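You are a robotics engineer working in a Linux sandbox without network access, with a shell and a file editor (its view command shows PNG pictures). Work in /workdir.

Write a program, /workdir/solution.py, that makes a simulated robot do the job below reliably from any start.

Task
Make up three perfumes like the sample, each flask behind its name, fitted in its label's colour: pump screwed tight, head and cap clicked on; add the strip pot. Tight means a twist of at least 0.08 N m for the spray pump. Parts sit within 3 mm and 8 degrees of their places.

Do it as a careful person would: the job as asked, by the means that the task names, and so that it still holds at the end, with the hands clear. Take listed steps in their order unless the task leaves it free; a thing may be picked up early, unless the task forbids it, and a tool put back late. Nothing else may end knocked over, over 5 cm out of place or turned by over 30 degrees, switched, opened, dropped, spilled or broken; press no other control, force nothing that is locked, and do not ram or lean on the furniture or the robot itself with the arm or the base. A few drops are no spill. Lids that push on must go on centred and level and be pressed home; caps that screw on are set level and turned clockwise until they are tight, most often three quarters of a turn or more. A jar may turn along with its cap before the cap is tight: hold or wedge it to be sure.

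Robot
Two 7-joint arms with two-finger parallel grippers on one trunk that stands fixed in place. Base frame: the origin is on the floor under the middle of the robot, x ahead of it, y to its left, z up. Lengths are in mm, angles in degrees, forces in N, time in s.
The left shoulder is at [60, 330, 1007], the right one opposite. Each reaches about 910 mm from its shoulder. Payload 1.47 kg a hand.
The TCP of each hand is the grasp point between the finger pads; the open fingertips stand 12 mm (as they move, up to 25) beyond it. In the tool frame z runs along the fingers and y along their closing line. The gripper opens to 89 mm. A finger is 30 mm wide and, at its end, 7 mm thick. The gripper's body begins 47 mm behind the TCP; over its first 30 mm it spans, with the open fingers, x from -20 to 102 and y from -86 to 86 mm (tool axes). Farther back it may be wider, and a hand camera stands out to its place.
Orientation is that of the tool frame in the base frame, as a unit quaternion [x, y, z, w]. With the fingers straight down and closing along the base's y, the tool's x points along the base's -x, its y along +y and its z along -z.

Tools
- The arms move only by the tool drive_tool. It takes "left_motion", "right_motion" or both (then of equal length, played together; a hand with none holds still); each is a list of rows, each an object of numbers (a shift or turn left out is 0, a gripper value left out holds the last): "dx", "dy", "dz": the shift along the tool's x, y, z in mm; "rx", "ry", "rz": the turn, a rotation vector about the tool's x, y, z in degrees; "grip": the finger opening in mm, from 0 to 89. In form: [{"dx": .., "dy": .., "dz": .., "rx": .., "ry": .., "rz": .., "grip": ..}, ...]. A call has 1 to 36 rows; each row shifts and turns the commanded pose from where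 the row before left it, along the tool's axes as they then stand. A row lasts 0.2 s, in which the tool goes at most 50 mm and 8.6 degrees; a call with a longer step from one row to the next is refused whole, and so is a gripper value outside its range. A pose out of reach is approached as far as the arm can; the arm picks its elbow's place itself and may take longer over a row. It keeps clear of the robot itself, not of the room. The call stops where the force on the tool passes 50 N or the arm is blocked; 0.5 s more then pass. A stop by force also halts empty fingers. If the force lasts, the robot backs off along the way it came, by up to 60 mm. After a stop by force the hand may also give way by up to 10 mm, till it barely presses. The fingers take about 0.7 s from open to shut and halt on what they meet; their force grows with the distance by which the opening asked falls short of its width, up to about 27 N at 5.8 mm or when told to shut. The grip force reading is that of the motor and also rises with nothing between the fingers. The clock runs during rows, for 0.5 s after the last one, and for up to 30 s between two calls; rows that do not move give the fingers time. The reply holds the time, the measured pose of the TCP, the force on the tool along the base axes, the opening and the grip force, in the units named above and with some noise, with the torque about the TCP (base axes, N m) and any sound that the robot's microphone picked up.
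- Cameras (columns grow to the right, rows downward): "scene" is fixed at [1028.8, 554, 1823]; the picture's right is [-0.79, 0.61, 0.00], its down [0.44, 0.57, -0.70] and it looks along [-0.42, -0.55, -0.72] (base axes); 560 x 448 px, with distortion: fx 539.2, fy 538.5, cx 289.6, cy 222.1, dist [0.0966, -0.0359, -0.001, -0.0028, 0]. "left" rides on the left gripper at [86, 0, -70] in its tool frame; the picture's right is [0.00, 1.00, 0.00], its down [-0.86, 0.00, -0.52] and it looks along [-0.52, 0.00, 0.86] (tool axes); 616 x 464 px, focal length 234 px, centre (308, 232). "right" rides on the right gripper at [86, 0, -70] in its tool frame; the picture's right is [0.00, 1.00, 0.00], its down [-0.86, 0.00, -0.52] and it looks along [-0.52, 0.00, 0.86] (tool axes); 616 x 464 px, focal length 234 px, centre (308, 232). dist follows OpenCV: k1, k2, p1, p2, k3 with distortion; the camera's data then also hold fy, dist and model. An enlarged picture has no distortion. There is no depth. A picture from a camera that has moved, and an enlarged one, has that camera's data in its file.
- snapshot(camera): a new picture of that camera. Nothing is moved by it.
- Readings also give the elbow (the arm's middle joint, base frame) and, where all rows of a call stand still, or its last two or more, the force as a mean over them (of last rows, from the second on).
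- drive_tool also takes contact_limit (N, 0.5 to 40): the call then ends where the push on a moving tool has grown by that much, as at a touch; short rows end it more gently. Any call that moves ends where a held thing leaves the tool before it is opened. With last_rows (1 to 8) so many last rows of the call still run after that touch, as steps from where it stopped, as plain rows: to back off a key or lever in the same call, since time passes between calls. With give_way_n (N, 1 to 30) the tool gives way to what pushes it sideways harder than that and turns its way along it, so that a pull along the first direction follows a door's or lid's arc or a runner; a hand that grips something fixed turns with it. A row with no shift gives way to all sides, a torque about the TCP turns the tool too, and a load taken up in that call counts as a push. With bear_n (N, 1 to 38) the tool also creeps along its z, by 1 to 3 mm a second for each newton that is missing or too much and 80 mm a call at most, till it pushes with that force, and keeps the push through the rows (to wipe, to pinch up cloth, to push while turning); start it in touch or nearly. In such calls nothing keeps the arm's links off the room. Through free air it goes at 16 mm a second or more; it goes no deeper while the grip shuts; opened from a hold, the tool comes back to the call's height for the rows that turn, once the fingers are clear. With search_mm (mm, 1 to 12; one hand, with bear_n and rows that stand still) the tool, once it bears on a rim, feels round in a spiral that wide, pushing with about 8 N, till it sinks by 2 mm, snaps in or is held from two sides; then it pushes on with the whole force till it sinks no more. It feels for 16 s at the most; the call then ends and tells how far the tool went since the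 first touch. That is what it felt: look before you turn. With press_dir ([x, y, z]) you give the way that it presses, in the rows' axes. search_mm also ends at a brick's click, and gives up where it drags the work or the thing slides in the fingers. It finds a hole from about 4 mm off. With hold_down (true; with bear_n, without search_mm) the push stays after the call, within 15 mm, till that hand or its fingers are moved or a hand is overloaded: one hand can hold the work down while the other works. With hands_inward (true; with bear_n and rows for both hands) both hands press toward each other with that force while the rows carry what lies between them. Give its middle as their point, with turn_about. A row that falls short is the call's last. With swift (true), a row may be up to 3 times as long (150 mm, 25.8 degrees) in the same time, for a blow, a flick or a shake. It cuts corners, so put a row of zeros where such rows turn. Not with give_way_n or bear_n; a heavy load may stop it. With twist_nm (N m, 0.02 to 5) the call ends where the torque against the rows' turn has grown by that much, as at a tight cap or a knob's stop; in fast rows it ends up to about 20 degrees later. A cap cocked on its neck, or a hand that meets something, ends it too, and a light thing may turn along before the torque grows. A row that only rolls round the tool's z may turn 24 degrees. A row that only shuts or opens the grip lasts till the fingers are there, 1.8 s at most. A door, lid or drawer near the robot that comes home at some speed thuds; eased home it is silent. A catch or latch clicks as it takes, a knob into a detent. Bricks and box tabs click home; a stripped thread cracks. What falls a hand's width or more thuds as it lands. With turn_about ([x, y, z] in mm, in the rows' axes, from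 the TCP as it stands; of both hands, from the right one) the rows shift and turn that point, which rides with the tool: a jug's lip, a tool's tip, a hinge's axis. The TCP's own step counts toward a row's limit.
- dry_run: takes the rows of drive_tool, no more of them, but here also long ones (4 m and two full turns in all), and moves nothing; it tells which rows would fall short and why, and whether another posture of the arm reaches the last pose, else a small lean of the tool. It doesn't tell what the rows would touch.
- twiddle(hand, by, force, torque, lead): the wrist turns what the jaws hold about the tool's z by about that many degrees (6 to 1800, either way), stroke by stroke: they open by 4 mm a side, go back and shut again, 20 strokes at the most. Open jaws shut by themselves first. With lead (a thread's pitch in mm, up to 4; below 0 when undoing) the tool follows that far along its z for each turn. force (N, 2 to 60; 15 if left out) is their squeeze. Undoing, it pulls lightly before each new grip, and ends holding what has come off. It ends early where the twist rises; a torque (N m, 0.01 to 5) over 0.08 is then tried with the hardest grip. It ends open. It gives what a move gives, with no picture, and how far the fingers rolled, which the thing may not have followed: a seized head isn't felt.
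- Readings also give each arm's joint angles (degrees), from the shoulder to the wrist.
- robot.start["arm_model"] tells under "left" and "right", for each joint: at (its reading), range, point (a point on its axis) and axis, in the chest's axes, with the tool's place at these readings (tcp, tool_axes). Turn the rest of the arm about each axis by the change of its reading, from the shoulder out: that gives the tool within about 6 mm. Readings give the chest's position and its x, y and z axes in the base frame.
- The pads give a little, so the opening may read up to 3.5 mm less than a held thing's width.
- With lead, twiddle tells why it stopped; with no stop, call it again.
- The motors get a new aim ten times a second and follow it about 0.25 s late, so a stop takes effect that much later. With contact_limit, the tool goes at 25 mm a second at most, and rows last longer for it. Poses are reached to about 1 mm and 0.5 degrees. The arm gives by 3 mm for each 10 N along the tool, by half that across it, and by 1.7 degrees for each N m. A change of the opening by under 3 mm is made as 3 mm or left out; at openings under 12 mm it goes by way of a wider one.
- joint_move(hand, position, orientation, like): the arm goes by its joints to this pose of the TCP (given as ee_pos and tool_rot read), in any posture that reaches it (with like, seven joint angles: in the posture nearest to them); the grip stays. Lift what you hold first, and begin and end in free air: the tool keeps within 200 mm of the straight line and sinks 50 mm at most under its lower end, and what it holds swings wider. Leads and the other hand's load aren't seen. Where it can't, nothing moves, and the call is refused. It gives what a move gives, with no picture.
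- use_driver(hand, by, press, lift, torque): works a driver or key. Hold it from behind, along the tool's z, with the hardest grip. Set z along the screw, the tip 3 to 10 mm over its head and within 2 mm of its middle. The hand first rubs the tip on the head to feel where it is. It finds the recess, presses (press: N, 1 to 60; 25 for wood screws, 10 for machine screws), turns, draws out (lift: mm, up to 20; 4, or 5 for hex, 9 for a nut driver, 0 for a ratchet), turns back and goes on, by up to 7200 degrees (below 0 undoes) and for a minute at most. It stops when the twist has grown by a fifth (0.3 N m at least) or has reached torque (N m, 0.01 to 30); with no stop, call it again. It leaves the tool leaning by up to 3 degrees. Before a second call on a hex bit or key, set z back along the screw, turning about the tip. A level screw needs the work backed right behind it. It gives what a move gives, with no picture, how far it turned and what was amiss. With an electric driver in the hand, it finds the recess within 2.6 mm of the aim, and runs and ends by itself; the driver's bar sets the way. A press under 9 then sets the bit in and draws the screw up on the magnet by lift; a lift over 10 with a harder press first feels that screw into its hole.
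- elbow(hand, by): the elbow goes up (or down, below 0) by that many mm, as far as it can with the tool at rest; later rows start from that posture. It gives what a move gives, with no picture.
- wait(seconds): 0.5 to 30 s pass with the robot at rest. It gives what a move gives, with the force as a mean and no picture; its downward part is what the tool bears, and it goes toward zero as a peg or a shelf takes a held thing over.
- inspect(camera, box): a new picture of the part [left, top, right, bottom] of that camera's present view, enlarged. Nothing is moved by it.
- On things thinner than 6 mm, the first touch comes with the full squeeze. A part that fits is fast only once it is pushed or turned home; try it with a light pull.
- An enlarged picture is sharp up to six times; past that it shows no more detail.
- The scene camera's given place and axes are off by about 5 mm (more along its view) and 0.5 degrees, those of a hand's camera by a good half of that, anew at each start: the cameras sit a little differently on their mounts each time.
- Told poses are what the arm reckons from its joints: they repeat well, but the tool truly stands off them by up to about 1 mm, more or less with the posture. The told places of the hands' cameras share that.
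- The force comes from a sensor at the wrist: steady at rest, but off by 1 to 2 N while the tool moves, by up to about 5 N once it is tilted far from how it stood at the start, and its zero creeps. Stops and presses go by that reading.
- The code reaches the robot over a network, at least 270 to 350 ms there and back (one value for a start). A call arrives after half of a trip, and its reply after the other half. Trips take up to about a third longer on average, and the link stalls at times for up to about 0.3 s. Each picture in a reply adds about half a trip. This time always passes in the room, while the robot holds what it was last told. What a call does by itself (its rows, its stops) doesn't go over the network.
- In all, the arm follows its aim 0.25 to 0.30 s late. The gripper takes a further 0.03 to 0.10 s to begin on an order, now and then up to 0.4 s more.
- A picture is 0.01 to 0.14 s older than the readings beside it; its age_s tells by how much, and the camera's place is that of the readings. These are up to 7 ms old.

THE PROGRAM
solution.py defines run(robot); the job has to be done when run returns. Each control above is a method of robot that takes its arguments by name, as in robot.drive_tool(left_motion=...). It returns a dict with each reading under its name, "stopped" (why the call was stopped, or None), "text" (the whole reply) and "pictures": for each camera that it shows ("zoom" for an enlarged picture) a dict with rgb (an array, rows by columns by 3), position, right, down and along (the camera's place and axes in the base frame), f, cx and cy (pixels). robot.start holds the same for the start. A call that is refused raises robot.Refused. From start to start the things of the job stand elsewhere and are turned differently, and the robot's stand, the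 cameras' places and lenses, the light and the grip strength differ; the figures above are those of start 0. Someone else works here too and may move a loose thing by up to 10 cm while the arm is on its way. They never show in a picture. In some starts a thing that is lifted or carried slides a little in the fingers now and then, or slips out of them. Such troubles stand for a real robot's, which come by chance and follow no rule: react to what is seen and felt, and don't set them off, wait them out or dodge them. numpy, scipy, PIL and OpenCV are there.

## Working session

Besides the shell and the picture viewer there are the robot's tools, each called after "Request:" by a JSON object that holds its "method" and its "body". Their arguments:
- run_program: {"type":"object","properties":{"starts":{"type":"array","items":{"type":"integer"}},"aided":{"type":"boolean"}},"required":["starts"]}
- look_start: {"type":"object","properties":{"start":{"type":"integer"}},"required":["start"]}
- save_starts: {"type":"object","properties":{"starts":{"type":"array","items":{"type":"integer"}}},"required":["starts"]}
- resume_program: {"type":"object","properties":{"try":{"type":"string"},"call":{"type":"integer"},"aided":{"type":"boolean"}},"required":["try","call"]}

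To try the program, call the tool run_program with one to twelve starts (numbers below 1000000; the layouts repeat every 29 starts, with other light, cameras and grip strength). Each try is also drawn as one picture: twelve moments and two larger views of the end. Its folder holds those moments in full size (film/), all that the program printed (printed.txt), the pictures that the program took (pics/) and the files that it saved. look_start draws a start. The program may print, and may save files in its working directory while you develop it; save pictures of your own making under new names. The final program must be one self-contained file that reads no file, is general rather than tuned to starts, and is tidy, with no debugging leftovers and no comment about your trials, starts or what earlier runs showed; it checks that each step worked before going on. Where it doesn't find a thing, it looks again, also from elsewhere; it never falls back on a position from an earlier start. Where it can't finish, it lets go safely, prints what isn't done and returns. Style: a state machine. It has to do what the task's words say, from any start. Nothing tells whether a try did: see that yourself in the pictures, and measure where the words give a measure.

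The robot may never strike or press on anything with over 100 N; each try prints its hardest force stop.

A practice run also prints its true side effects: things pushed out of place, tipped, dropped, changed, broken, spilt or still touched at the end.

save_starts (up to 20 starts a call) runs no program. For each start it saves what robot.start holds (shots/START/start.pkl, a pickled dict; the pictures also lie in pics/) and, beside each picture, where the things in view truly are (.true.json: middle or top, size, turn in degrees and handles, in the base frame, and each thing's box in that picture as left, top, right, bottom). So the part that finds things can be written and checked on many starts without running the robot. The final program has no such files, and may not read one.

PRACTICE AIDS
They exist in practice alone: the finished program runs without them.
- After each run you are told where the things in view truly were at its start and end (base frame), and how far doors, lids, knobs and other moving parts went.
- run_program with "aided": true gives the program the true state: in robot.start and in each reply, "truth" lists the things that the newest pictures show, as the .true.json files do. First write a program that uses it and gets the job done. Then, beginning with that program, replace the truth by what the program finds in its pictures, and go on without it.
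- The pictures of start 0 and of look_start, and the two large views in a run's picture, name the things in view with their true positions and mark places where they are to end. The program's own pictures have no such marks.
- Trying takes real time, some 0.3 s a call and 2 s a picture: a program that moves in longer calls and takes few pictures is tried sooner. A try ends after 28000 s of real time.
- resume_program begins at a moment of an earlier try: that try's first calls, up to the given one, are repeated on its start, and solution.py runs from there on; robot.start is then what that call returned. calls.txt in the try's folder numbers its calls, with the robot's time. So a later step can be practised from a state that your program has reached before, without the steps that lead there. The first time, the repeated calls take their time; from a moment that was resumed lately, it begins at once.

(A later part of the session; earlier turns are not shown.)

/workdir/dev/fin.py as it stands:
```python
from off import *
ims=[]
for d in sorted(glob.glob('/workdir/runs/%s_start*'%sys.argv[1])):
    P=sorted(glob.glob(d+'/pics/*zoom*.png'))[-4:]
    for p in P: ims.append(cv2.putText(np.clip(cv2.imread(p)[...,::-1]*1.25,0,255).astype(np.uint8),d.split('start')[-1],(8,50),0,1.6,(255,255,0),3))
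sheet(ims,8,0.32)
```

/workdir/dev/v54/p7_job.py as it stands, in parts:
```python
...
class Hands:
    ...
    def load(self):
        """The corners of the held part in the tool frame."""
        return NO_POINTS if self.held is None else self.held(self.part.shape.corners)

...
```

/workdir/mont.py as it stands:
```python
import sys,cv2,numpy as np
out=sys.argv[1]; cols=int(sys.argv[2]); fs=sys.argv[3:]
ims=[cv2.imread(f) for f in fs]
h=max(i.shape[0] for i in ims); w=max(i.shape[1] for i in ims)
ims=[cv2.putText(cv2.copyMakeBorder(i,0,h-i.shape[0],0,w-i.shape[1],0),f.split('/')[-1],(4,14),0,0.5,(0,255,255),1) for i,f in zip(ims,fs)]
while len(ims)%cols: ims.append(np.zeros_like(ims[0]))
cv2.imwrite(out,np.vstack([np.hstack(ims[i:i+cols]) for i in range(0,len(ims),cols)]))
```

```bash
cd /workdir/dev; python3 fin.py 059; cp ../v/m.png ../v/fin059.png; python3 - <<'E'
import json,glob
fs=sorted(glob.glob('/workdir/runs/059_start302/pics/*.json'),key=lambda f:int(f.split('/')[-1].split('_')[0]))
for f in fs[60:78]:
    j=json.load(open(f)); print(f.split('/')[-1][:-5],[round(v) for v in j['position']],round(j['f']),end=' ; ')
E
```

```text
482_zoom [735, 268, 892] 769 ; 498_zoom [657, -44, 988] 986 ; 501_zoom [756, 259, 1007] 1356 ; 504_zoom [712, 435, 937] 796 ; 507_zoom [748, 82, 941] 952 ; 511_zoom [732, 345, 908] 960 ; 513_zoom [731, 345, 870] 746 ; 524_zoom [610, 201, 1007] 1372 ; 527_zoom [432, 198, 942] 828 ; 530_zoom [788, 199, 940] 1083 ; 533_zoom [610, 357, 941] 1067 ; 539_zoom [591, 197, 948] 993 ; 541_zoom [591, 197, 909] 774 ; 556_zoom [532, 124, 907] 868 ; 559_zoom [550, -2, 1009] 632 ; 562_zoom [515, 146, 953] 586 ; 565_zoom [556, -157, 943] 534 ; 568_zoom [396, 4, 942] 462 ; 
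```

View /workdir/v/fin059.png

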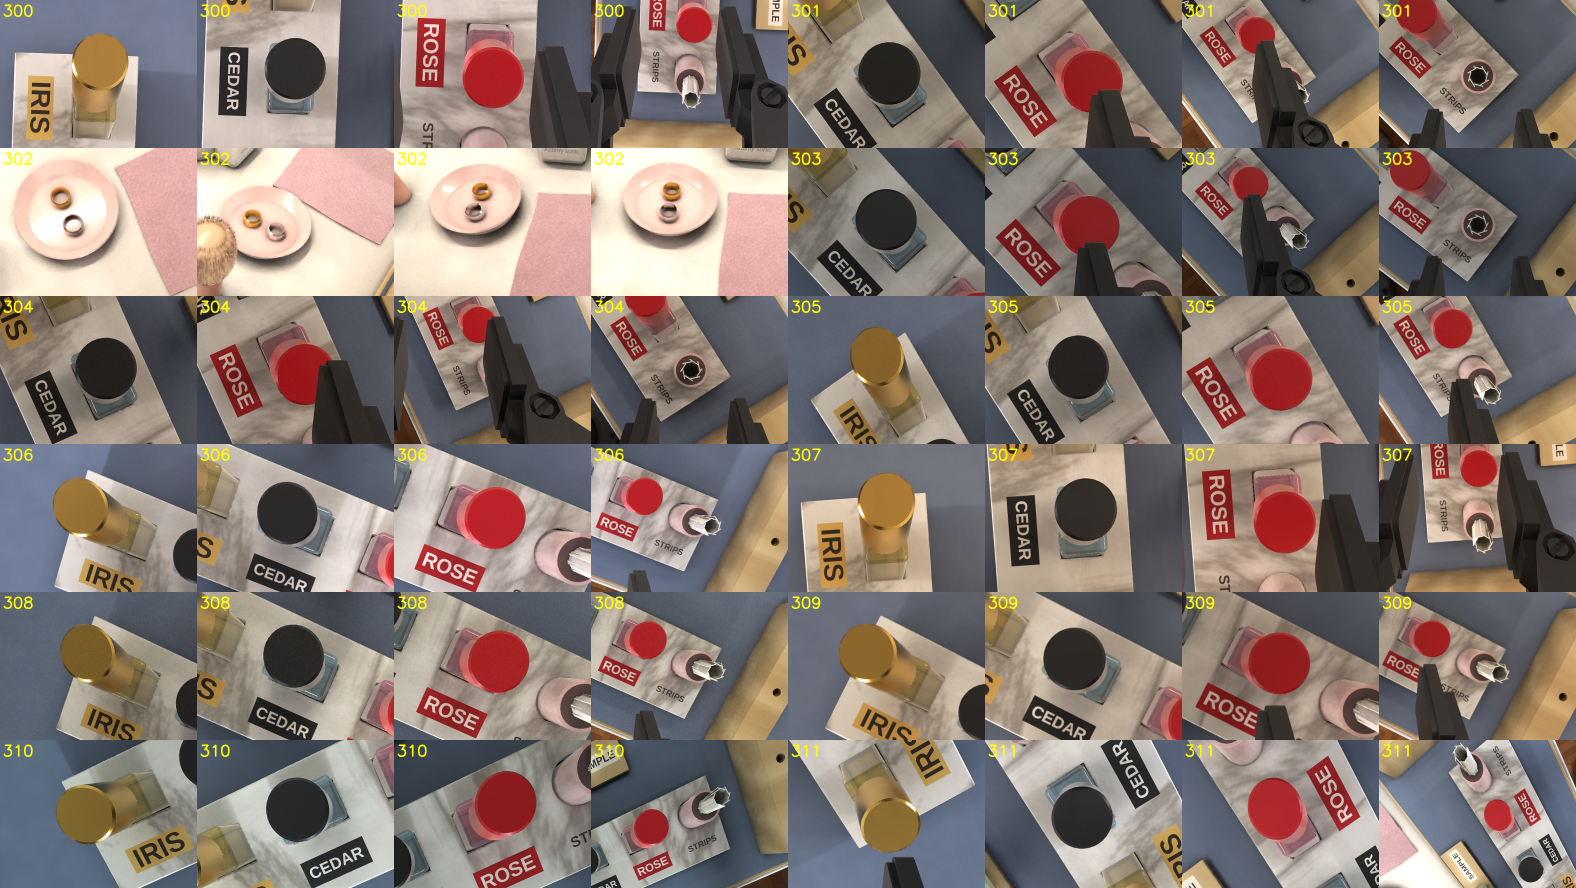

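```bash
cd /workdir/runs/059_start302/pics; ls | grep png | sort -n | sed -n '74,86p' | tr '\n' ' '; f=$(ls | grep png | sort -n | sed -n '75,82p'); python3 /workdir/mont.py /workdir/v/m.png 4 $f; python3 -c "
import cv2; i=cv2.imread('/workdir/v/m.png'); cv2.imwrite('/workdir/v/m.png',cv2.resize(i,None,fx=.7,fy=.7,interpolation=cv2.INTER_AREA))"
```

```text
556_zoom.png 559_zoom.png 562_zoom.png 565_zoom.png 568_zoom.png 572_zoom.png 574_zoom.png 583_zoom.png 586_zoom.png 589_zoom.png 592_zoom.png 597_zoom.png 600_zoom.png 
```

View /workdir/v/m.png

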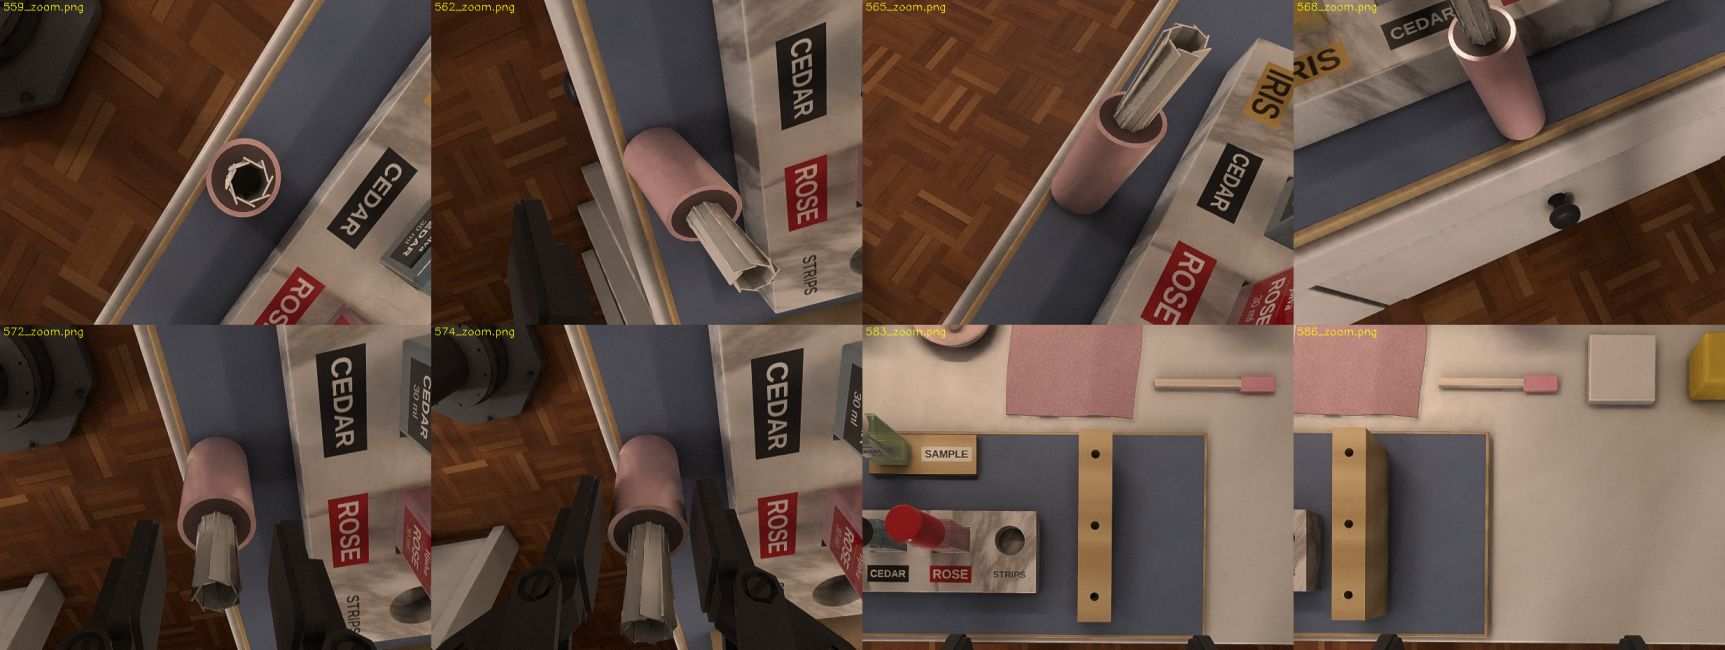

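Request:
{"method": "run_program", "body": {"starts": [321,322,323,324,325,326,327,328,342,343,345,347]}}

```text
start 321: the program ran to its end; ended at 1193 s after 666 calls; force stops 0; side effects: none; picture: runs/060_start321/film.png
truly, at the start (base frame, mm): iris flask middle [716.0, 90.0, 799.0], turned -75.0 degrees; cedar flask middle [799.0, 93.0, 799.0], turned -9.0 degrees; rose flask middle [646.0, 90.0, 799.0], turned -82.0 degrees; strip pot middle [633.0, -393.0, 809.0], turned 82.0 degrees; spray pump middle [783.0, -290.0, 805.0], turned -90.0 degrees; spray head middle [637.0, -355.0, 774.0], turned -90.0 degrees; flask cap middle [786.0, 168.0, 786.0], turned -90.0 degrees; spray pump middle [647.0, -290.0, 805.0], turned -90.0 degrees; spray head middle [687.0, -355.0, 774.0], turned -90.0 degrees; flask cap middle [734.0, 170.0, 782.0], turned -144.0 degrees; spray pump middle [715.0, -290.0, 805.0], turned -90.0 degrees; spray head middle [737.0, -355.0, 774.0], turned -90.0 degrees; flask cap middle [641.0, 151.0, 782.0], turned 174.0 degrees; nail polish cap middle [860.0, 311.0, 799.0], turned -88.0 degrees; nail polish cap middle [862.0, 357.0, 799.0], turned -102.0 degrees; nail polish bottle middle [860.0, 311.0, 782.0], turned -88.0 degrees
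truly, at the end (base frame, mm): iris flask middle [706.0, -8.0, 807.0], turned -90.0 degrees; cedar flask middle [706.0, -74.0, 807.0], turned -90.0 degrees; rose flask middle [705.0, -140.0, 807.0], turned -90.0 degrees; strip pot middle [704.0, -202.0, 817.0], turned -158.0 degrees; spray pump middle [706.0, -8.0, 819.0], turned -120.0 degrees; flask cap middle [706.0, -8.0, 847.0], turned -164.0 degrees; flask cap middle [706.0, -74.0, 847.0], turned -178.0 degrees; flask cap middle [705.0, -140.0, 847.0], turned -117.0 degrees
truly, parts that move: palette lid turns from 0 (shut) to 115 (open) degrees: -0 at the start, -0 to -0 on the way, -0 at the end; right bench drawer slides from 0 (shut) to 280 (open) mm: 0 at the start, 0 to 0 on the way, 0 at the end; left bench drawer slides from 0 (shut) to 280 (open) mm: 0 at the start, 0 to 0 on the way, 0 at the end
pick: the red head is not where it was seen
done: three perfumes and the strip pot are on the stand

start 322: the program ran to its end; ended at 1022 s after 545 calls; force stops 0; side effects: none; picture: runs/060_start322/film.png
truly, at the start (base frame, mm): iris flask middle [666.0, 190.0, 799.0], turned -75.0 degrees; cedar flask middle [720.0, 209.0, 799.0], turned 30.0 degrees; rose flask middle [596.0, 190.0, 799.0], turned -82.0 degrees; strip pot middle [674.0, -367.0, 801.0], turned 82.0 degrees; spray pump middle [733.0, -190.0, 805.0], turned -90.0 degrees; spray head middle [580.0, -240.0, 774.0], turned 156.0 degrees; flask cap middle [736.0, 268.0, 786.0], turned -90.0 degrees; spray pump middle [597.0, -190.0, 805.0], turned -90.0 degrees; spray head middle [640.0, -240.0, 774.0], turned -26.0 degrees; flask cap middle [662.0, 287.0, 782.0], turned 9.0 degrees; spray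 pump middle [665.0, -190.0, 805.0], turned -90.0 degrees; spray head middle [687.0, -255.0, 774.0], turned -90.0 degrees; flask cap middle [582.0, 279.0, 782.0], turned -157.0 degrees
truly, at the end (base frame, mm): iris flask middle [655.0, 92.0, 807.0], turned -90.0 degrees; cedar flask middle [655.0, 26.0, 807.0], turned -90.0 degrees; rose flask middle [654.0, -40.0, 807.0], turned -90.0 degrees; strip pot middle [654.0, -103.0, 817.0], turned -150.0 degrees; spray pump middle [655.0, 92.0, 819.0], turned -74.0 degrees; spray head middle [655.0, 92.0, 852.0], turned -102.0 degrees; flask cap middle [655.0, 92.0, 847.0], turned -154.0 degrees; spray pump middle [655.0, 26.0, 819.0], turned -136.0 degrees; flask cap middle [655.0, 26.0, 847.0], turned -179.0 degrees; spray pump middle [654.0, -40.0, 819.0], turned 167.0 degrees; flask cap middle [654.0, -40.0, 847.0], turned 161.0 degrees
truly, parts that move: palette lid turns from 0 (shut) to 115 (open) degrees: -0 at the start, -0 to -0 on the way, -0 at the end; right bench drawer slides from 0 (shut) to 280 (open) mm: 0 at the start, 0 to 0 on the way, 0 at the end; left bench drawer slides from 0 (shut) to 280 (open) mm: 0 at the start, 0 to 0 on the way, 0 at the end
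done: three perfumes and the strip pot are on the stand

start 323: the program ran to its end; ended at 1186 s after 623 calls; force stops 0; side effects: none; picture: runs/060_start323/film.png
truly, at the start (base frame, mm): iris flask middle [615.0, 140.0, 799.0], turned -75.0 degrees; cedar flask middle [670.0, 139.0, 799.0], turned 11.0 degrees; rose flask middle [563.0, 155.0, 799.0], turned 173.0 degrees; strip pot middle [708.0, -367.0, 809.0], turned 46.0 degrees; spray pump middle [684.0, -240.0, 805.0], turned -90.0 degrees; spray head middle [540.0, -317.0, 774.0], turned -15.0 degrees; flask cap middle [686.0, 218.0, 786.0], turned -90.0 degrees; spray pump middle [548.0, -240.0, 805.0], turned -90.0 degrees; spray head middle [588.0, -305.0, 774.0], turned -90.0 degrees; flask cap middle [630.0, 223.0, 782.0], turned 46.0 degrees; spray pump middle [629.0, -271.0, 779.0], turned 133.0 degrees; spray head middle [638.0, -305.0, 774.0], turned -90.0 degrees; flask cap middle [546.0, 218.0, 786.0], turned -90.0 degrees; perfume stand middle [593.0, -50.0, 779.0], turned -90.0 degrees; craft board middle [615.0, -50.0, 787.0], turned -90.0 degrees; sample spray middle [702.0, -18.0, 818.0], turned -90.0 degrees
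truly, at the end (base frame, mm): iris flask middle [604.0, 42.0, 807.0], turned -90.0 degrees; cedar flask middle [605.0, -24.0, 807.0], turned -90.0 degrees; rose flask middle [605.0, -90.0, 807.0], turned 90.0 degrees; strip pot middle [604.0, -152.0, 817.0], turned -166.0 degrees; spray pump middle [604.0, 42.0, 819.0], turned -148.0 degrees; spray head middle [604.0, 42.0, 852.0], turned -15.0 degrees; flask cap middle [604.0, 42.0, 847.0], turned -135.0 degrees; spray pump middle [605.0, -24.0, 819.0], turned -132.0 degrees; flask cap middle [605.0, -24.0, 847.0], turned -104.0 degrees; flask cap middle [605.0, -90.0, 847.0], turned -74.0 degrees
truly, parts that move: palette lid turns from 0 (shut) to 115 (open) degrees: -0 at the start, -0 to -0 on the way, -0 at the end; right bench drawer slides from 0 (shut) to 280 (open) mm: 0 at the start, 0 to 0 on the way, 0 at the end; left bench drawer slides from 0 (shut) to 280 (open) mm: 0 at the start, 0 to 0 on the way, 0 at the end; face brush head turns from 0 (shut) to 360 (open) degrees: 0 at the start, 0 to 0 on the way, 0 at the end; glass cleaner trigger turns from 0 (shut) to 22 (open) degrees: -0 at the start, -0 to -0 on the way, -0 at the end
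carry: the right hand was stopped: stopped in row 9 (right hand): the held thing left the tool; the commanded pose is now the measured one
done: three perfumes and the strip pot are on the stand

start 324: the program ran to its end; ended at 951 s after 526 calls; force stops 0; side effects: none; picture: runs/060_start324/film.png
truly, at the start (base frame, mm): iris flask middle [597.0, 178.0, 799.0], turned 142.0 degrees; cedar flask middle [702.0, 171.0, 799.0], turned 103.0 degrees; rose flask middle [545.0, 190.0, 799.0], turned -82.0 degrees; strip pot middle [533.0, -298.0, 809.0], turned 101.0 degrees; spray pump middle [684.0, -190.0, 805.0], turned -90.0 degrees; spray head middle [571.0, -265.0, 774.0], turned 73.0 degrees; flask cap middle [685.0, 268.0, 786.0], turned -90.0 degrees; spray pump middle [548.0, -190.0, 805.0], turned -90.0 degrees; spray head middle [606.0, -268.0, 774.0], turned -104.0 degrees; flask cap middle [615.0, 268.0, 786.0], turned -90.0 degrees; spray pump middle [616.0, -190.0, 805.0], turned -90.0 degrees; spray head middle [638.0, -255.0, 774.0], turned -90.0 degrees; flask cap middle [545.0, 268.0, 786.0], turned -90.0 degrees; perfume stand middle [593.0, 0.0, 779.0], turned -90.0 degrees; craft board middle [615.0, 0.0, 787.0], turned -90.0 degrees; sample spray middle [702.0, 32.0, 818.0], turned -90.0 degrees
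truly, at the end (base frame, mm): iris flask middle [605.0, 92.0, 807.0], turned 90.0 degrees; cedar flask middle [605.0, 26.0, 807.0], turned 90.0 degrees; rose flask middle [606.0, -40.0, 807.0], turned -90.0 degrees; strip pot middle [605.0, -103.0, 817.0], turned 147.0 degrees; spray pump middle [605.0, 92.0, 819.0], turned -64.0 degrees; flask cap middle [605.0, 92.0, 847.0], turned -105.0 degrees; flask cap middle [605.0, 26.0, 847.0], turned -57.0 degrees; spray pump middle [606.0, -40.0, 819.0], turned -31.0 degrees; flask cap middle [606.0, -40.0, 847.0], turned -119.0 degrees
truly, parts that move: palette lid turns from 0 (shut) to 115 (open) degrees: -0 at the start, -0 to -0 on the way, -0 at the end; right bench drawer slides from 0 (shut) to 280 (open) mm: 0 at the start, 0 to 0 on the way, 0 at the end; left bench drawer slides from 0 (shut) to 280 (open) mm: 0 at the start, 0 to 0 on the way, 0 at the end; face brush head turns from 0 (shut) to 360 (open) degrees: 0 at the start, 0 to 0 on the way, 0 at the end
done: three perfumes and the strip pot are on the stand

start 325: the program ran to its end; ended at 1116 s after 596 calls; force stops 0; side effects: none; picture: runs/060_start325/film.png
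truly, at the start (base frame, mm): iris flask middle [616.0, 140.0, 799.0], turned -75.0 degrees; cedar flask middle [686.0, 140.0, 799.0], turned -110.0 degrees; rose flask middle [546.0, 140.0, 799.0], turned -82.0 degrees; strip pot middle [516.0, -346.0, 809.0], turned 78.0 degrees; spray pump middle [683.0, -240.0, 805.0], turned -90.0 degrees; spray head middle [537.0, -305.0, 774.0], turned -90.0 degrees; flask cap middle [686.0, 218.0, 786.0], turned -90.0 degrees; spray pump middle [535.0, -267.0, 779.0], turned 84.0 degrees; spray head middle [587.0, -305.0, 774.0], turned -90.0 degrees; flask cap middle [616.0, 218.0, 786.0], turned -90.0 degrees; spray pump middle [631.0, -265.0, 779.0], turned 140.0 degrees; spray head middle [637.0, -305.0, 774.0], turned -90.0 degrees; flask cap middle [546.0, 218.0, 786.0], turned -90.0 degrees; perfume stand middle [592.0, -50.0, 779.0], turned -90.0 degrees; craft board middle [615.0, -50.0, 787.0], turned -90.0 degrees; nail polish cap middle [760.0, 361.0, 799.0], turned -88.0 degrees
truly, at the end (base frame, mm): iris flask middle [604.0, 43.0, 807.0], turned -90.0 degrees; cedar flask middle [605.0, -24.0, 807.0], turned -90.0 degrees; rose flask middle [605.0, -89.0, 807.0], turned -90.0 degrees; strip pot middle [604.0, -153.0, 817.0], turned -161.0 degrees; spray pump middle [604.0, 43.0, 819.0], turned -30.0 degrees; spray head middle [604.0, 43.0, 852.0], turned -118.0 degrees; flask cap middle [604.0, 43.0, 847.0], turned -14.0 degrees; spray pump middle [605.0, -24.0, 819.0], turned -163.0 degrees; flask cap middle [605.0, -24.0, 847.0], turned -84.0 degrees; flask cap middle [605.0, -89.0, 847.0], turned -76.0 degrees
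truly, parts that move: palette lid turns from 0 (shut) to 115 (open) degrees: -0 at the start, -0 to -0 on the way, -0 at the end; right bench drawer slides from 0 (shut) to 280 (open) mm: 0 at the start, 0 to 0 on the way, 0 at the end; left bench drawer slides from 0 (shut) to 280 (open) mm: 0 at the start, 0 to 0 on the way, 0 at the end
pick: the red cap is not where it was seen
done: three perfumes and the strip pot are on the stand

start 326: the program ran to its end; ended at 1094 s after 591 calls; force stops 0; side effects: none; picture: runs/060_start326/film.png
truly, at the start (base frame, mm): iris flask middle [666.0, 140.0, 799.0], turned -75.0 degrees; cedar flask middle [736.0, 140.0, 799.0], turned -110.0 degrees; rose flask middle [596.0, 140.0, 799.0], turned -82.0 degrees; strip pot middle [776.0, -410.0, 801.0], turned 166.0 degrees; spray pump middle [733.0, -240.0, 805.0], turned -90.0 degrees; spray head middle [601.0, -288.0, 774.0], turned 63.0 degrees; flask cap middle [736.0, 218.0, 786.0], turned -90.0 degrees; spray pump middle [597.0, -240.0, 805.0], turned -90.0 degrees; spray head middle [637.0, -305.0, 774.0], turned -90.0 degrees; flask cap middle [657.0, 233.0, 782.0], turned -97.0 degrees; spray pump middle [665.0, -240.0, 805.0], turned -90.0 degrees; spray head middle [687.0, -305.0, 774.0], turned -90.0 degrees; flask cap middle [596.0, 218.0, 786.0], turned -90.0 degrees; perfume stand middle [642.0, -50.0, 779.0], turned -90.0 degrees; sample spray middle [752.0, -18.0, 818.0], turned -90.0 degrees
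truly, at the end (base frame, mm): iris flask middle [654.0, 41.0, 807.0], turned -90.0 degrees; cedar flask middle [655.0, -25.0, 807.0], turned -90.0 degrees; rose flask middle [655.0, -91.0, 807.0], turned -90.0 degrees; strip pot middle [655.0, -152.0, 817.0], turned -38.0 degrees; spray pump middle [654.0, 41.0, 819.0], turned -92.0 degrees; flask cap middle [654.0, 41.0, 847.0], turned 150.0 degrees; spray pump middle [655.0, -25.0, 819.0], turned 173.0 degrees; flask cap middle [655.0, -25.0, 847.0], turned -149.0 degrees; spray pump middle [655.0, -91.0, 819.0], turned -86.0 degrees; flask cap middle [655.0, -91.0, 847.0], turned 165.0 degrees
truly, parts that move: palette lid turns from 0 (shut) to 115 (open) degrees: -0 at the start, -0 to -0 on the way, -0 at the end; right bench drawer slides from 0 (shut) to 280 (open) mm: 0 at the start, 0 to 0 on the way, 0 at the end; left bench drawer slides from 0 (shut) to 280 (open) mm: 0 at the start, 0 to 0 on the way, 0 at the end
carry: the left hand was stopped: stopped in row 7 (left hand): the held thing left the tool; the commanded pose is now the measured one
done: three perfumes and the strip pot are on the stand

start 327: the program ran to its end; ended at 1253 s after 674 calls; force stops 0; side effects: none; picture: runs/060_start327/film.png
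truly, at the start (base frame, mm): iris flask middle [666.0, 190.0, 799.0], turned -75.0 degrees; cedar flask middle [745.0, 194.0, 799.0], turned 107.0 degrees; rose flask middle [615.0, 206.0, 799.0], turned 78.0 degrees; strip pot middle [763.0, -363.0, 775.0], turned 4.0 degrees; spray pump middle [733.0, -190.0, 805.0], turned -90.0 degrees; spray head middle [587.0, -255.0, 774.0], turned -90.0 degrees; flask cap middle [736.0, 268.0, 786.0], turned -90.0 degrees; spray pump middle [597.0, -190.0, 805.0], turned -90.0 degrees; spray head middle [637.0, -255.0, 774.0], turned -90.0 degrees; flask cap middle [666.0, 268.0, 786.0], turned -90.0 degrees; spray pump middle [665.0, -190.0, 805.0], turned -90.0 degrees; spray head middle [685.0, -242.0, 774.0], turned -116.0 degrees; flask cap middle [603.0, 283.0, 783.0], turned 97.0 degrees; perfume stand middle [643.0, 0.0, 779.0], turned -90.0 degrees
truly, at the end (base frame, mm): iris flask middle [656.0, 91.0, 807.0], turned -90.0 degrees; cedar flask middle [656.0, 25.0, 807.0], turned 90.0 degrees; rose flask middle [655.0, -40.0, 807.0], turned 91.0 degrees; strip pot middle [655.0, -102.0, 817.0], turned 170.0 degrees; spray pump middle [656.0, 91.0, 819.0], turned -98.0 degrees; spray head middle [656.0, 91.0, 852.0], turned -147.0 degrees; flask cap middle [656.0, 91.0, 847.0], turned -104.0 degrees; spray pump middle [656.0, 25.0, 819.0], turned -76.0 degrees; flask cap middle [656.0, 25.0, 847.0], turned 97.0 degrees; spray pump middle [655.0, -40.0, 819.0], turned 76.0 degrees; flask cap middle [655.0, -40.0, 847.0], turned -165.0 degrees
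truly, parts that move: palette lid turns from 0 (shut) to 115 (open) degrees: -0 at the start, -0 to -0 on the way, -0 at the end; right bench drawer slides from 0 (shut) to 280 (open) mm: 0 at the start, 0 to 0 on the way, 0 at the end; left bench drawer slides from 0 (shut) to 280 (open) mm: 0 at the start, 0 to 0 on the way, 0 at the end
carry: the left hand was stopped: stopped in row 8 (left hand): the held thing left the tool; the commanded pose is now the measured one
done: three perfumes and the strip pot are on the stand

start 328: the program ran to its end; ended at 1042 s after 565 calls; force stops 0; side effects: none; picture: runs/060_start328/film.png
truly, at the start (base frame, mm): iris flask middle [634.0, 90.0, 799.0], turned 90.0 degrees; cedar flask middle [686.0, 90.0, 799.0], turned -110.0 degrees; rose flask middle [539.0, 105.0, 799.0], turned -110.0 degrees; strip pot middle [547.0, -418.0, 809.0], turned 27.0 degrees; spray pump middle [683.0, -290.0, 805.0], turned -90.0 degrees; spray head middle [551.0, -364.0, 774.0], turned -36.0 degrees; flask cap middle [676.0, 183.0, 782.0], turned -131.0 degrees; spray pump middle [547.0, -290.0, 805.0], turned -90.0 degrees; spray head middle [587.0, -355.0, 774.0], turned -90.0 degrees; flask cap middle [616.0, 168.0, 786.0], turned -90.0 degrees; spray pump middle [615.0, -290.0, 805.0], turned -90.0 degrees; spray head middle [637.0, -355.0, 774.0], turned -90.0 degrees; flask cap middle [546.0, 168.0, 786.0], turned -90.0 degrees; perfume stand middle [592.0, -100.0, 779.0], turned -90.0 degrees; craft board middle [615.0, -100.0, 787.0], turned -90.0 degrees; sample spray middle [702.0, -68.0, 818.0], turned -90.0 degrees
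truly, at the end (base frame, mm): iris flask middle [605.0, -8.0, 807.0], turned 90.0 degrees; cedar flask middle [606.0, -74.0, 807.0], turned -90.0 degrees; rose flask middle [606.0, -140.0, 807.0], turned -90.0 degrees; strip pot middle [605.0, -203.0, 817.0], turned -31.0 degrees; spray pump middle [605.0, -8.0, 819.0], turned -101.0 degrees; flask cap middle [605.0, -8.0, 847.0], turned 71.0 degrees; spray pump middle [606.0, -74.0, 819.0], turned -63.0 degrees; flask cap middle [606.0, -74.0, 847.0], turned 120.0 degrees; spray pump middle [606.0, -140.0, 819.0], turned -102.0 degrees; flask cap middle [606.0, -140.0, 847.0], turned -75.0 degrees
truly, parts that move: palette lid turns from 0 (shut) to 115 (open) degrees: -0 at the start, -0 to -0 on the way, -0 at the end; right bench drawer slides from 0 (shut) to 280 (open) mm: 0 at the start, 0 to 0 on the way, 0 at the end; left bench drawer slides from 0 (shut) to 280 (open) mm: 0 at the start, 0 to 0 on the way, 0 at the end
pick: the black head is not where it was seen
done: three perfumes and the strip pot are on the stand

start 342: the program ran to its end; ended at 1052 s after 531 calls; force stops 0; side effects: none; picture: runs/060_start342/film.png
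truly, at the start (base frame, mm): iris flask middle [616.0, 90.0, 799.0], turned -75.0 degrees; cedar flask middle [672.0, 110.0, 799.0], turned -12.0 degrees; rose flask middle [552.0, 110.0, 799.0], turned -123.0 degrees; strip pot middle [652.0, -469.0, 775.0], turned 2.0 degrees; spray pump middle [702.0, -260.0, 778.0], turned 79.0 degrees; spray head middle [537.0, -355.0, 774.0], turned -90.0 degrees; flask cap middle [686.0, 168.0, 786.0], turned -90.0 degrees; spray pump middle [547.0, -290.0, 805.0], turned -90.0 degrees; spray head middle [587.0, -355.0, 774.0], turned -90.0 degrees; flask cap middle [626.0, 165.0, 782.0], turned 167.0 degrees; spray pump middle [615.0, -290.0, 805.0], turned -90.0 degrees; spray head middle [637.0, -355.0, 774.0], turned -90.0 degrees; flask cap middle [546.0, 168.0, 786.0], turned -90.0 degrees; perfume stand middle [592.0, -100.0, 779.0], turned -90.0 degrees; craft board middle [615.0, -100.0, 787.0], turned -90.0 degrees; sample spray middle [702.0, -68.0, 818.0], turned -90.0 degrees
truly, at the end (base frame, mm): iris flask middle [605.0, -9.0, 807.0], turned -90.0 degrees; cedar flask middle [604.0, -75.0, 807.0], turned 90.0 degrees; rose flask middle [605.0, -141.0, 807.0], turned -90.0 degrees; strip pot middle [604.0, -202.0, 817.0], turned -169.0 degrees; spray pump middle [605.0, -9.0, 819.0], turned 90.0 degrees; flask cap middle [605.0, -9.0, 847.0], turned -134.0 degrees; spray pump middle [604.0, -75.0, 819.0], turned -145.0 degrees; flask cap middle [604.0, -75.0, 847.0], turned 68.0 degrees; spray pump middle [605.0, -141.0, 819.0], turned -25.0 degrees; flask cap middle [605.0, -141.0, 847.0], turned -60.0 degrees
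truly, parts that move: palette lid turns from 0 (shut) to 115 (open) degrees: -0 at the start, -0 to -0 on the way, -0 at the end; right bench drawer slides from 0 (shut) to 280 (open) mm: 0 at the start, 0 to 0 on the way, 0 at the end; left bench drawer slides from 0 (shut) to 280 (open) mm: 0 at the start, 0 to 0 on the way, 0 at the end
done: three perfumes and the strip pot are on the stand

start 343: the program ran to its end; ended at 1010 s after 528 calls; force stops 0; side effects: none; picture: runs/060_start343/film.png
truly, at the start (base frame, mm): iris flask middle [651.0, 186.0, 799.0], turned -115.0 degrees; cedar flask middle [736.0, 190.0, 799.0], turned -110.0 degrees; rose flask middle [596.0, 190.0, 799.0], turned -82.0 degrees; strip pot middle [566.0, -315.0, 809.0], turned 176.0 degrees; spray pump middle [733.0, -190.0, 805.0], turned -90.0 degrees; spray head middle [587.0, -255.0, 774.0], turned -90.0 degrees; flask cap middle [723.0, 284.0, 782.0], turned -174.0 degrees; spray pump middle [597.0, -190.0, 805.0], turned -90.0 degrees; spray head middle [637.0, -255.0, 774.0], turned -90.0 degrees; flask cap middle [666.0, 268.0, 786.0], turned -90.0 degrees; spray pump middle [665.0, -190.0, 805.0], turned -90.0 degrees; spray head middle [691.0, -242.0, 774.0], turned 141.0 degrees; flask cap middle [612.0, 280.0, 782.0], turned -6.0 degrees; perfume stand middle [642.0, 0.0, 779.0], turned -90.0 degrees
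truly, at the end (base frame, mm): iris flask middle [655.0, 91.0, 807.0], turned -90.0 degrees; cedar flask middle [655.0, 25.0, 807.0], turned -90.0 degrees; rose flask middle [655.0, -41.0, 807.0], turned -90.0 degrees; strip pot middle [654.0, -103.0, 817.0], turned -138.0 degrees; spray pump middle [655.0, 91.0, 819.0], turned -102.0 degrees; spray head middle [655.0, 91.0, 852.0], turned -4.0 degrees; flask cap middle [655.0, 91.0, 847.0], turned 64.0 degrees; spray pump middle [655.0, 25.0, 819.0], turned -53.0 degrees; flask cap middle [655.0, 25.0, 847.0], turned -105.0 degrees; spray pump middle [655.0, -41.0, 819.0], turned -74.0 degrees; flask cap middle [655.0, -41.0, 847.0], turned -138.0 degrees
truly, parts that move: palette lid turns from 0 (shut) to 115 (open) degrees: -0 at the start, -0 to -0 on the way, -0 at the end; right bench drawer slides from 0 (shut) to 280 (open) mm: 0 at the start, 0 to 0 on the way, 0 at the end; left bench drawer slides from 0 (shut) to 280 (open) mm: 0 at the start, 0 to 0 on the way, 0 at the end
done: three perfumes and the strip pot are on the stand

start 345: the program ran to its end; ended at 1026 s after 552 calls; force stops 0; side effects: none; picture: runs/060_start345/film.png
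truly, at the start (base frame, mm): iris flask middle [615.0, 140.0, 799.0], turned -75.0 degrees; cedar flask middle [686.0, 140.0, 799.0], turned -110.0 degrees; rose flask middle [545.0, 140.0, 799.0], turned -82.0 degrees; strip pot middle [674.0, -340.0, 809.0], turned -85.0 degrees; spray pump middle [684.0, -240.0, 805.0], turned -90.0 degrees; spray head middle [538.0, -305.0, 774.0], turned -90.0 degrees; flask cap middle [686.0, 218.0, 786.0], turned -90.0 degrees; spray pump middle [529.0, -218.0, 779.0], turned 36.0 degrees; spray head middle [588.0, -305.0, 774.0], turned -90.0 degrees; flask cap middle [616.0, 218.0, 786.0], turned -90.0 degrees; spray pump middle [616.0, -240.0, 805.0], turned -90.0 degrees; spray head middle [638.0, -305.0, 774.0], turned -90.0 degrees; flask cap middle [536.0, 221.0, 782.0], turned -107.0 degrees; perfume stand middle [593.0, -50.0, 779.0], turned -90.0 degrees; craft board middle [615.0, -50.0, 787.0], turned -90.0 degrees; sample spray middle [702.0, -18.0, 818.0], turned -90.0 degrees
truly, at the end (base frame, mm): iris flask middle [605.0, 41.0, 807.0], turned -90.0 degrees; cedar flask middle [605.0, -23.0, 807.0], turned -90.0 degrees; rose flask middle [605.0, -90.0, 807.0], turned -90.0 degrees; strip pot middle [604.0, -152.0, 817.0], turned -57.0 degrees; spray pump middle [605.0, 41.0, 819.0], turned -124.0 degrees; spray head middle [605.0, 41.0, 852.0], turned -134.0 degrees; flask cap middle [605.0, 41.0, 847.0], turned -90.0 degrees; spray pump middle [605.0, -23.0, 819.0], turned 169.0 degrees; flask cap middle [605.0, -23.0, 847.0], turned -45.0 degrees; spray pump middle [605.0, -90.0, 819.0], turned -178.0 degrees; flask cap middle [605.0, -90.0, 847.0], turned -77.0 degrees
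truly, parts that move: palette lid turns from 0 (shut) to 115 (open) degrees: -0 at the start, -0 to -0 on the way, -0 at the end; right bench drawer slides from 0 (shut) to 280 (open) mm: 0 at the start, 0 to 0 on the way, 0 at the end; left bench drawer slides from 0 (shut) to 280 (open) mm: 0 at the start, 0 to 0 on the way, 0 at the end
done: three perfumes and the strip pot are on the stand

start 347: the program ran to its end; ended at 1070 s after 551 calls; force stops 0; side effects: none; picture: runs/060_start347/film.png
truly, at the start (base frame, mm): iris flask middle [616.0, 240.0, 799.0], turned -75.0 degrees; cedar flask middle [686.0, 240.0, 799.0], turned -110.0 degrees; rose flask middle [546.0, 240.0, 799.0], turned -82.0 degrees; strip pot middle [729.0, -361.0, 801.0], turned 13.0 degrees; spray pump middle [683.0, -140.0, 805.0], turned -90.0 degrees; spray head middle [537.0, -205.0, 774.0], turned -90.0 degrees; flask cap middle [697.0, 337.0, 782.0], turned 179.0 degrees; spray pump middle [547.0, -140.0, 805.0], turned -90.0 degrees; spray head middle [590.0, -214.0, 774.0], turned 111.0 degrees; flask cap middle [616.0, 318.0, 786.0], turned -90.0 degrees; spray pump middle [615.0, -140.0, 805.0], turned -90.0 degrees; spray head middle [637.0, -205.0, 774.0], turned -90.0 degrees; flask cap middle [546.0, 318.0, 786.0], turned -90.0 degrees; perfume stand middle [593.0, 50.0, 779.0], turned -90.0 degrees; craft board middle [615.0, 50.0, 787.0], turned -90.0 degrees; sample spray middle [703.0, 82.0, 818.0], turned -90.0 degrees
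truly, at the end (base frame, mm): iris flask middle [606.0, 142.0, 807.0], turned -90.0 degrees; cedar flask middle [606.0, 76.0, 807.0], turned -90.0 degrees; rose flask middle [606.0, 10.0, 807.0], turned -90.0 degrees; strip pot middle [604.0, -51.0, 817.0], turned 171.0 degrees; spray pump middle [606.0, 142.0, 819.0], turned -76.0 degrees; flask cap middle [606.0, 142.0, 847.0], turned 63.0 degrees; flask cap middle [606.0, 76.0, 847.0], turned -16.0 degrees; spray pump middle [606.0, 10.0, 819.0], turned -45.0 degrees; flask cap middle [606.0, 10.0, 847.0], turned -44.0 degrees
truly, parts that move: palette lid turns from 0 (shut) to 115 (open) degrees: -0 at the start, -0 to -0 on the way, -0 at the end; right bench drawer slides from 0 (shut) to 280 (open) mm: 0 at the start, 0 to 0 on the way, 0 at the end; left bench drawer slides from 0 (shut) to 280 (open) mm: 0 at the start, 0 to 0 on the way, 0 at the end
done: three perfumes and the strip pot are on the stand
```

```bash
cd /workdir/dev; python3 fin.py 060; cmp ../solution.py final_v54.txt && cmp ../solution.py ../runs/060_start347/solution.py && cmp ../solution.py ../runs/059_start300/solution.py && echo identical; grep -n -i -E "open\(|pickle|truth|debug|trial|start [0-9]|run [0-9]|TODO|imwrite|sleep" ../solution.py; grep -n "^ *#" ../solution.py | grep -v -- "-----" | cut -c1-140; cat ../runs/059*/printed.txt ../runs/060*/printed.txt | sed 's/row [0-9]*//; s/left\|right//g' | sort | uniq -c | sort -rn | cut -c1-120; grep -l "held thing" ../runs/059*/printed.txt ../runs/060*/printed.txt | wc -l
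```

```text
identical
564:        def misfit(trial):
565:            at = moved(trial)
567:            return np.r_[softened(errors, max(reach / 4, 0.25)), 0.7 * trial / spread]
184:    # -- what the arm can do
227:    # -- paths
265:    # -- moving
343:    # -- looking
369:# Each paint is a stretch in log colour (red over green, yellow over blue) with a spread.
461:        # Glossy black takes a warm tinge from the light and from wood nearby.
818:            # The pot may lie on a cloth of a deeper pink, and its white strips on the white table.
822:            # A pump's tube is only a little lighter than the white table.
927:    # -- finding parts
1062:        # A lying one can also be pinched by its ends; a pump above its tube and stem.
1201:    # The rack's holes take a pump; on its top, a level hand has room to lay down a head.
1232:        # A head is about as tall as it is wide, so it can be taken from any side, however it lies.
1308:# The height of a part's middle over the stand: when it is set on, and when it is home.
1421:    # -- moving about
1486:    # -- looking
1547:    # -- finding things
1660:        # On its flask, a part is seen against another of the same colour.
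1677:    # -- moving a part
1809:    # -- making a part fast
1869:    # -- checking
1900:    # -- ending
1907:            # The part may have slid in the fingers, so it is carried with room to spare below it.
1924:            # A part that has slipped keeps its turn, since it may now lie in the way of the others.
     23 done: three perfumes and the strip pot are on the stand
     13 look: the strip pot is not where it was seen
      8 carry: the  hand was stopped: stopped in  ( hand): the held thing  the tool; the commanded pose is now the measu
      2 pick: the black head is not where it was seen
      1 set: the blue glass flask does not go to its place
      1 plan: there is no way to take the gold head now
      1 pick: the red head is not where it was seen
      1 pick: the red cap is not where it was seen
      1 pick: the gold head is not where it was seen
      1 not done: strip pot
6
```

View /workdir/v/m.png

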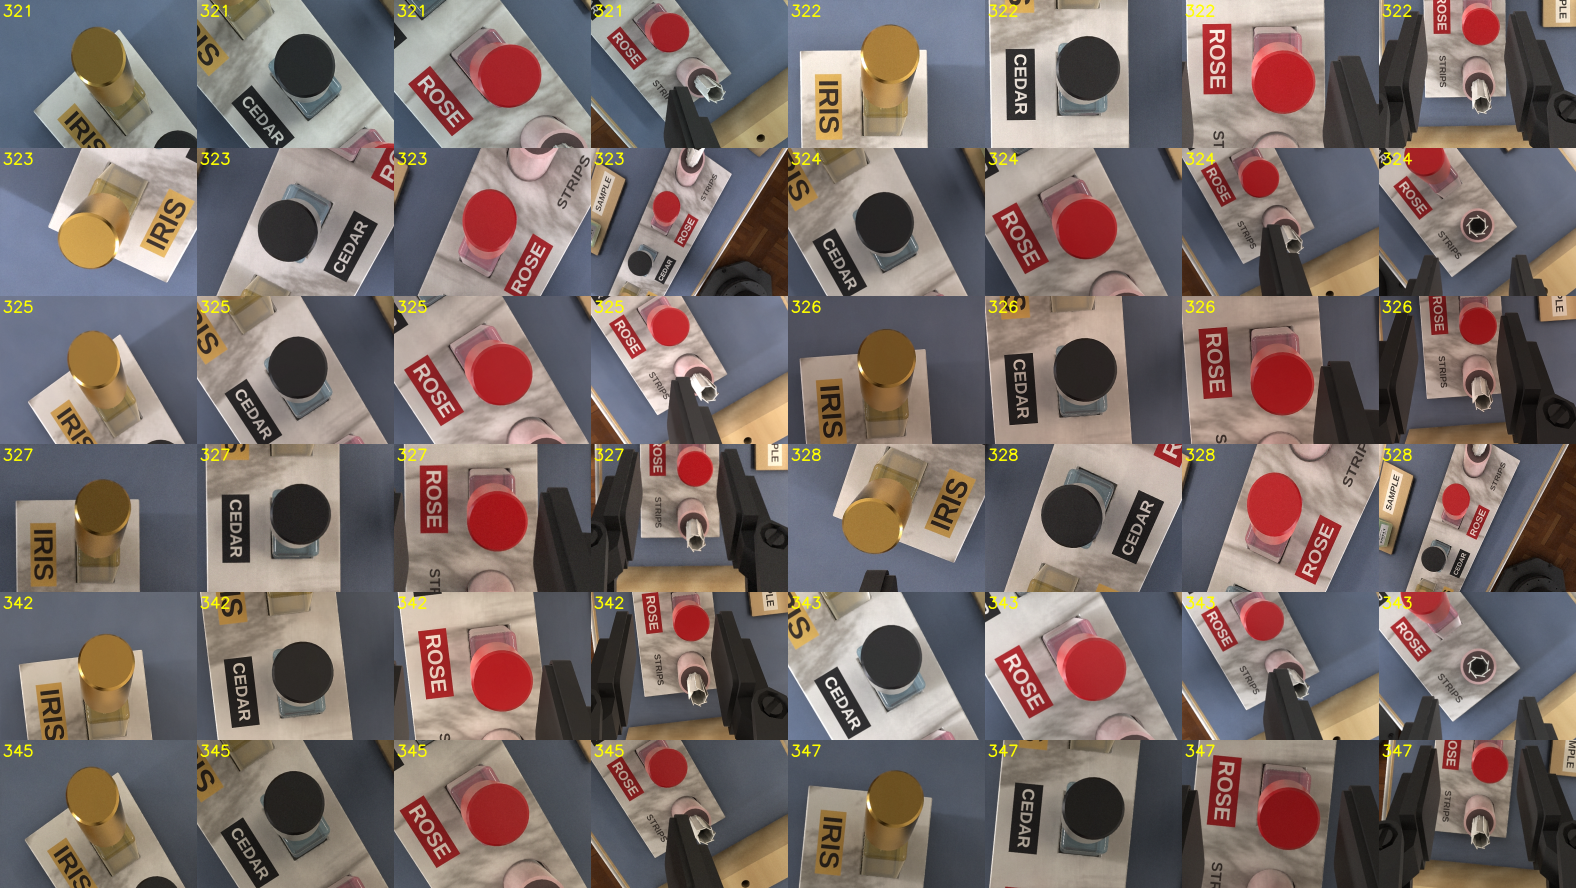

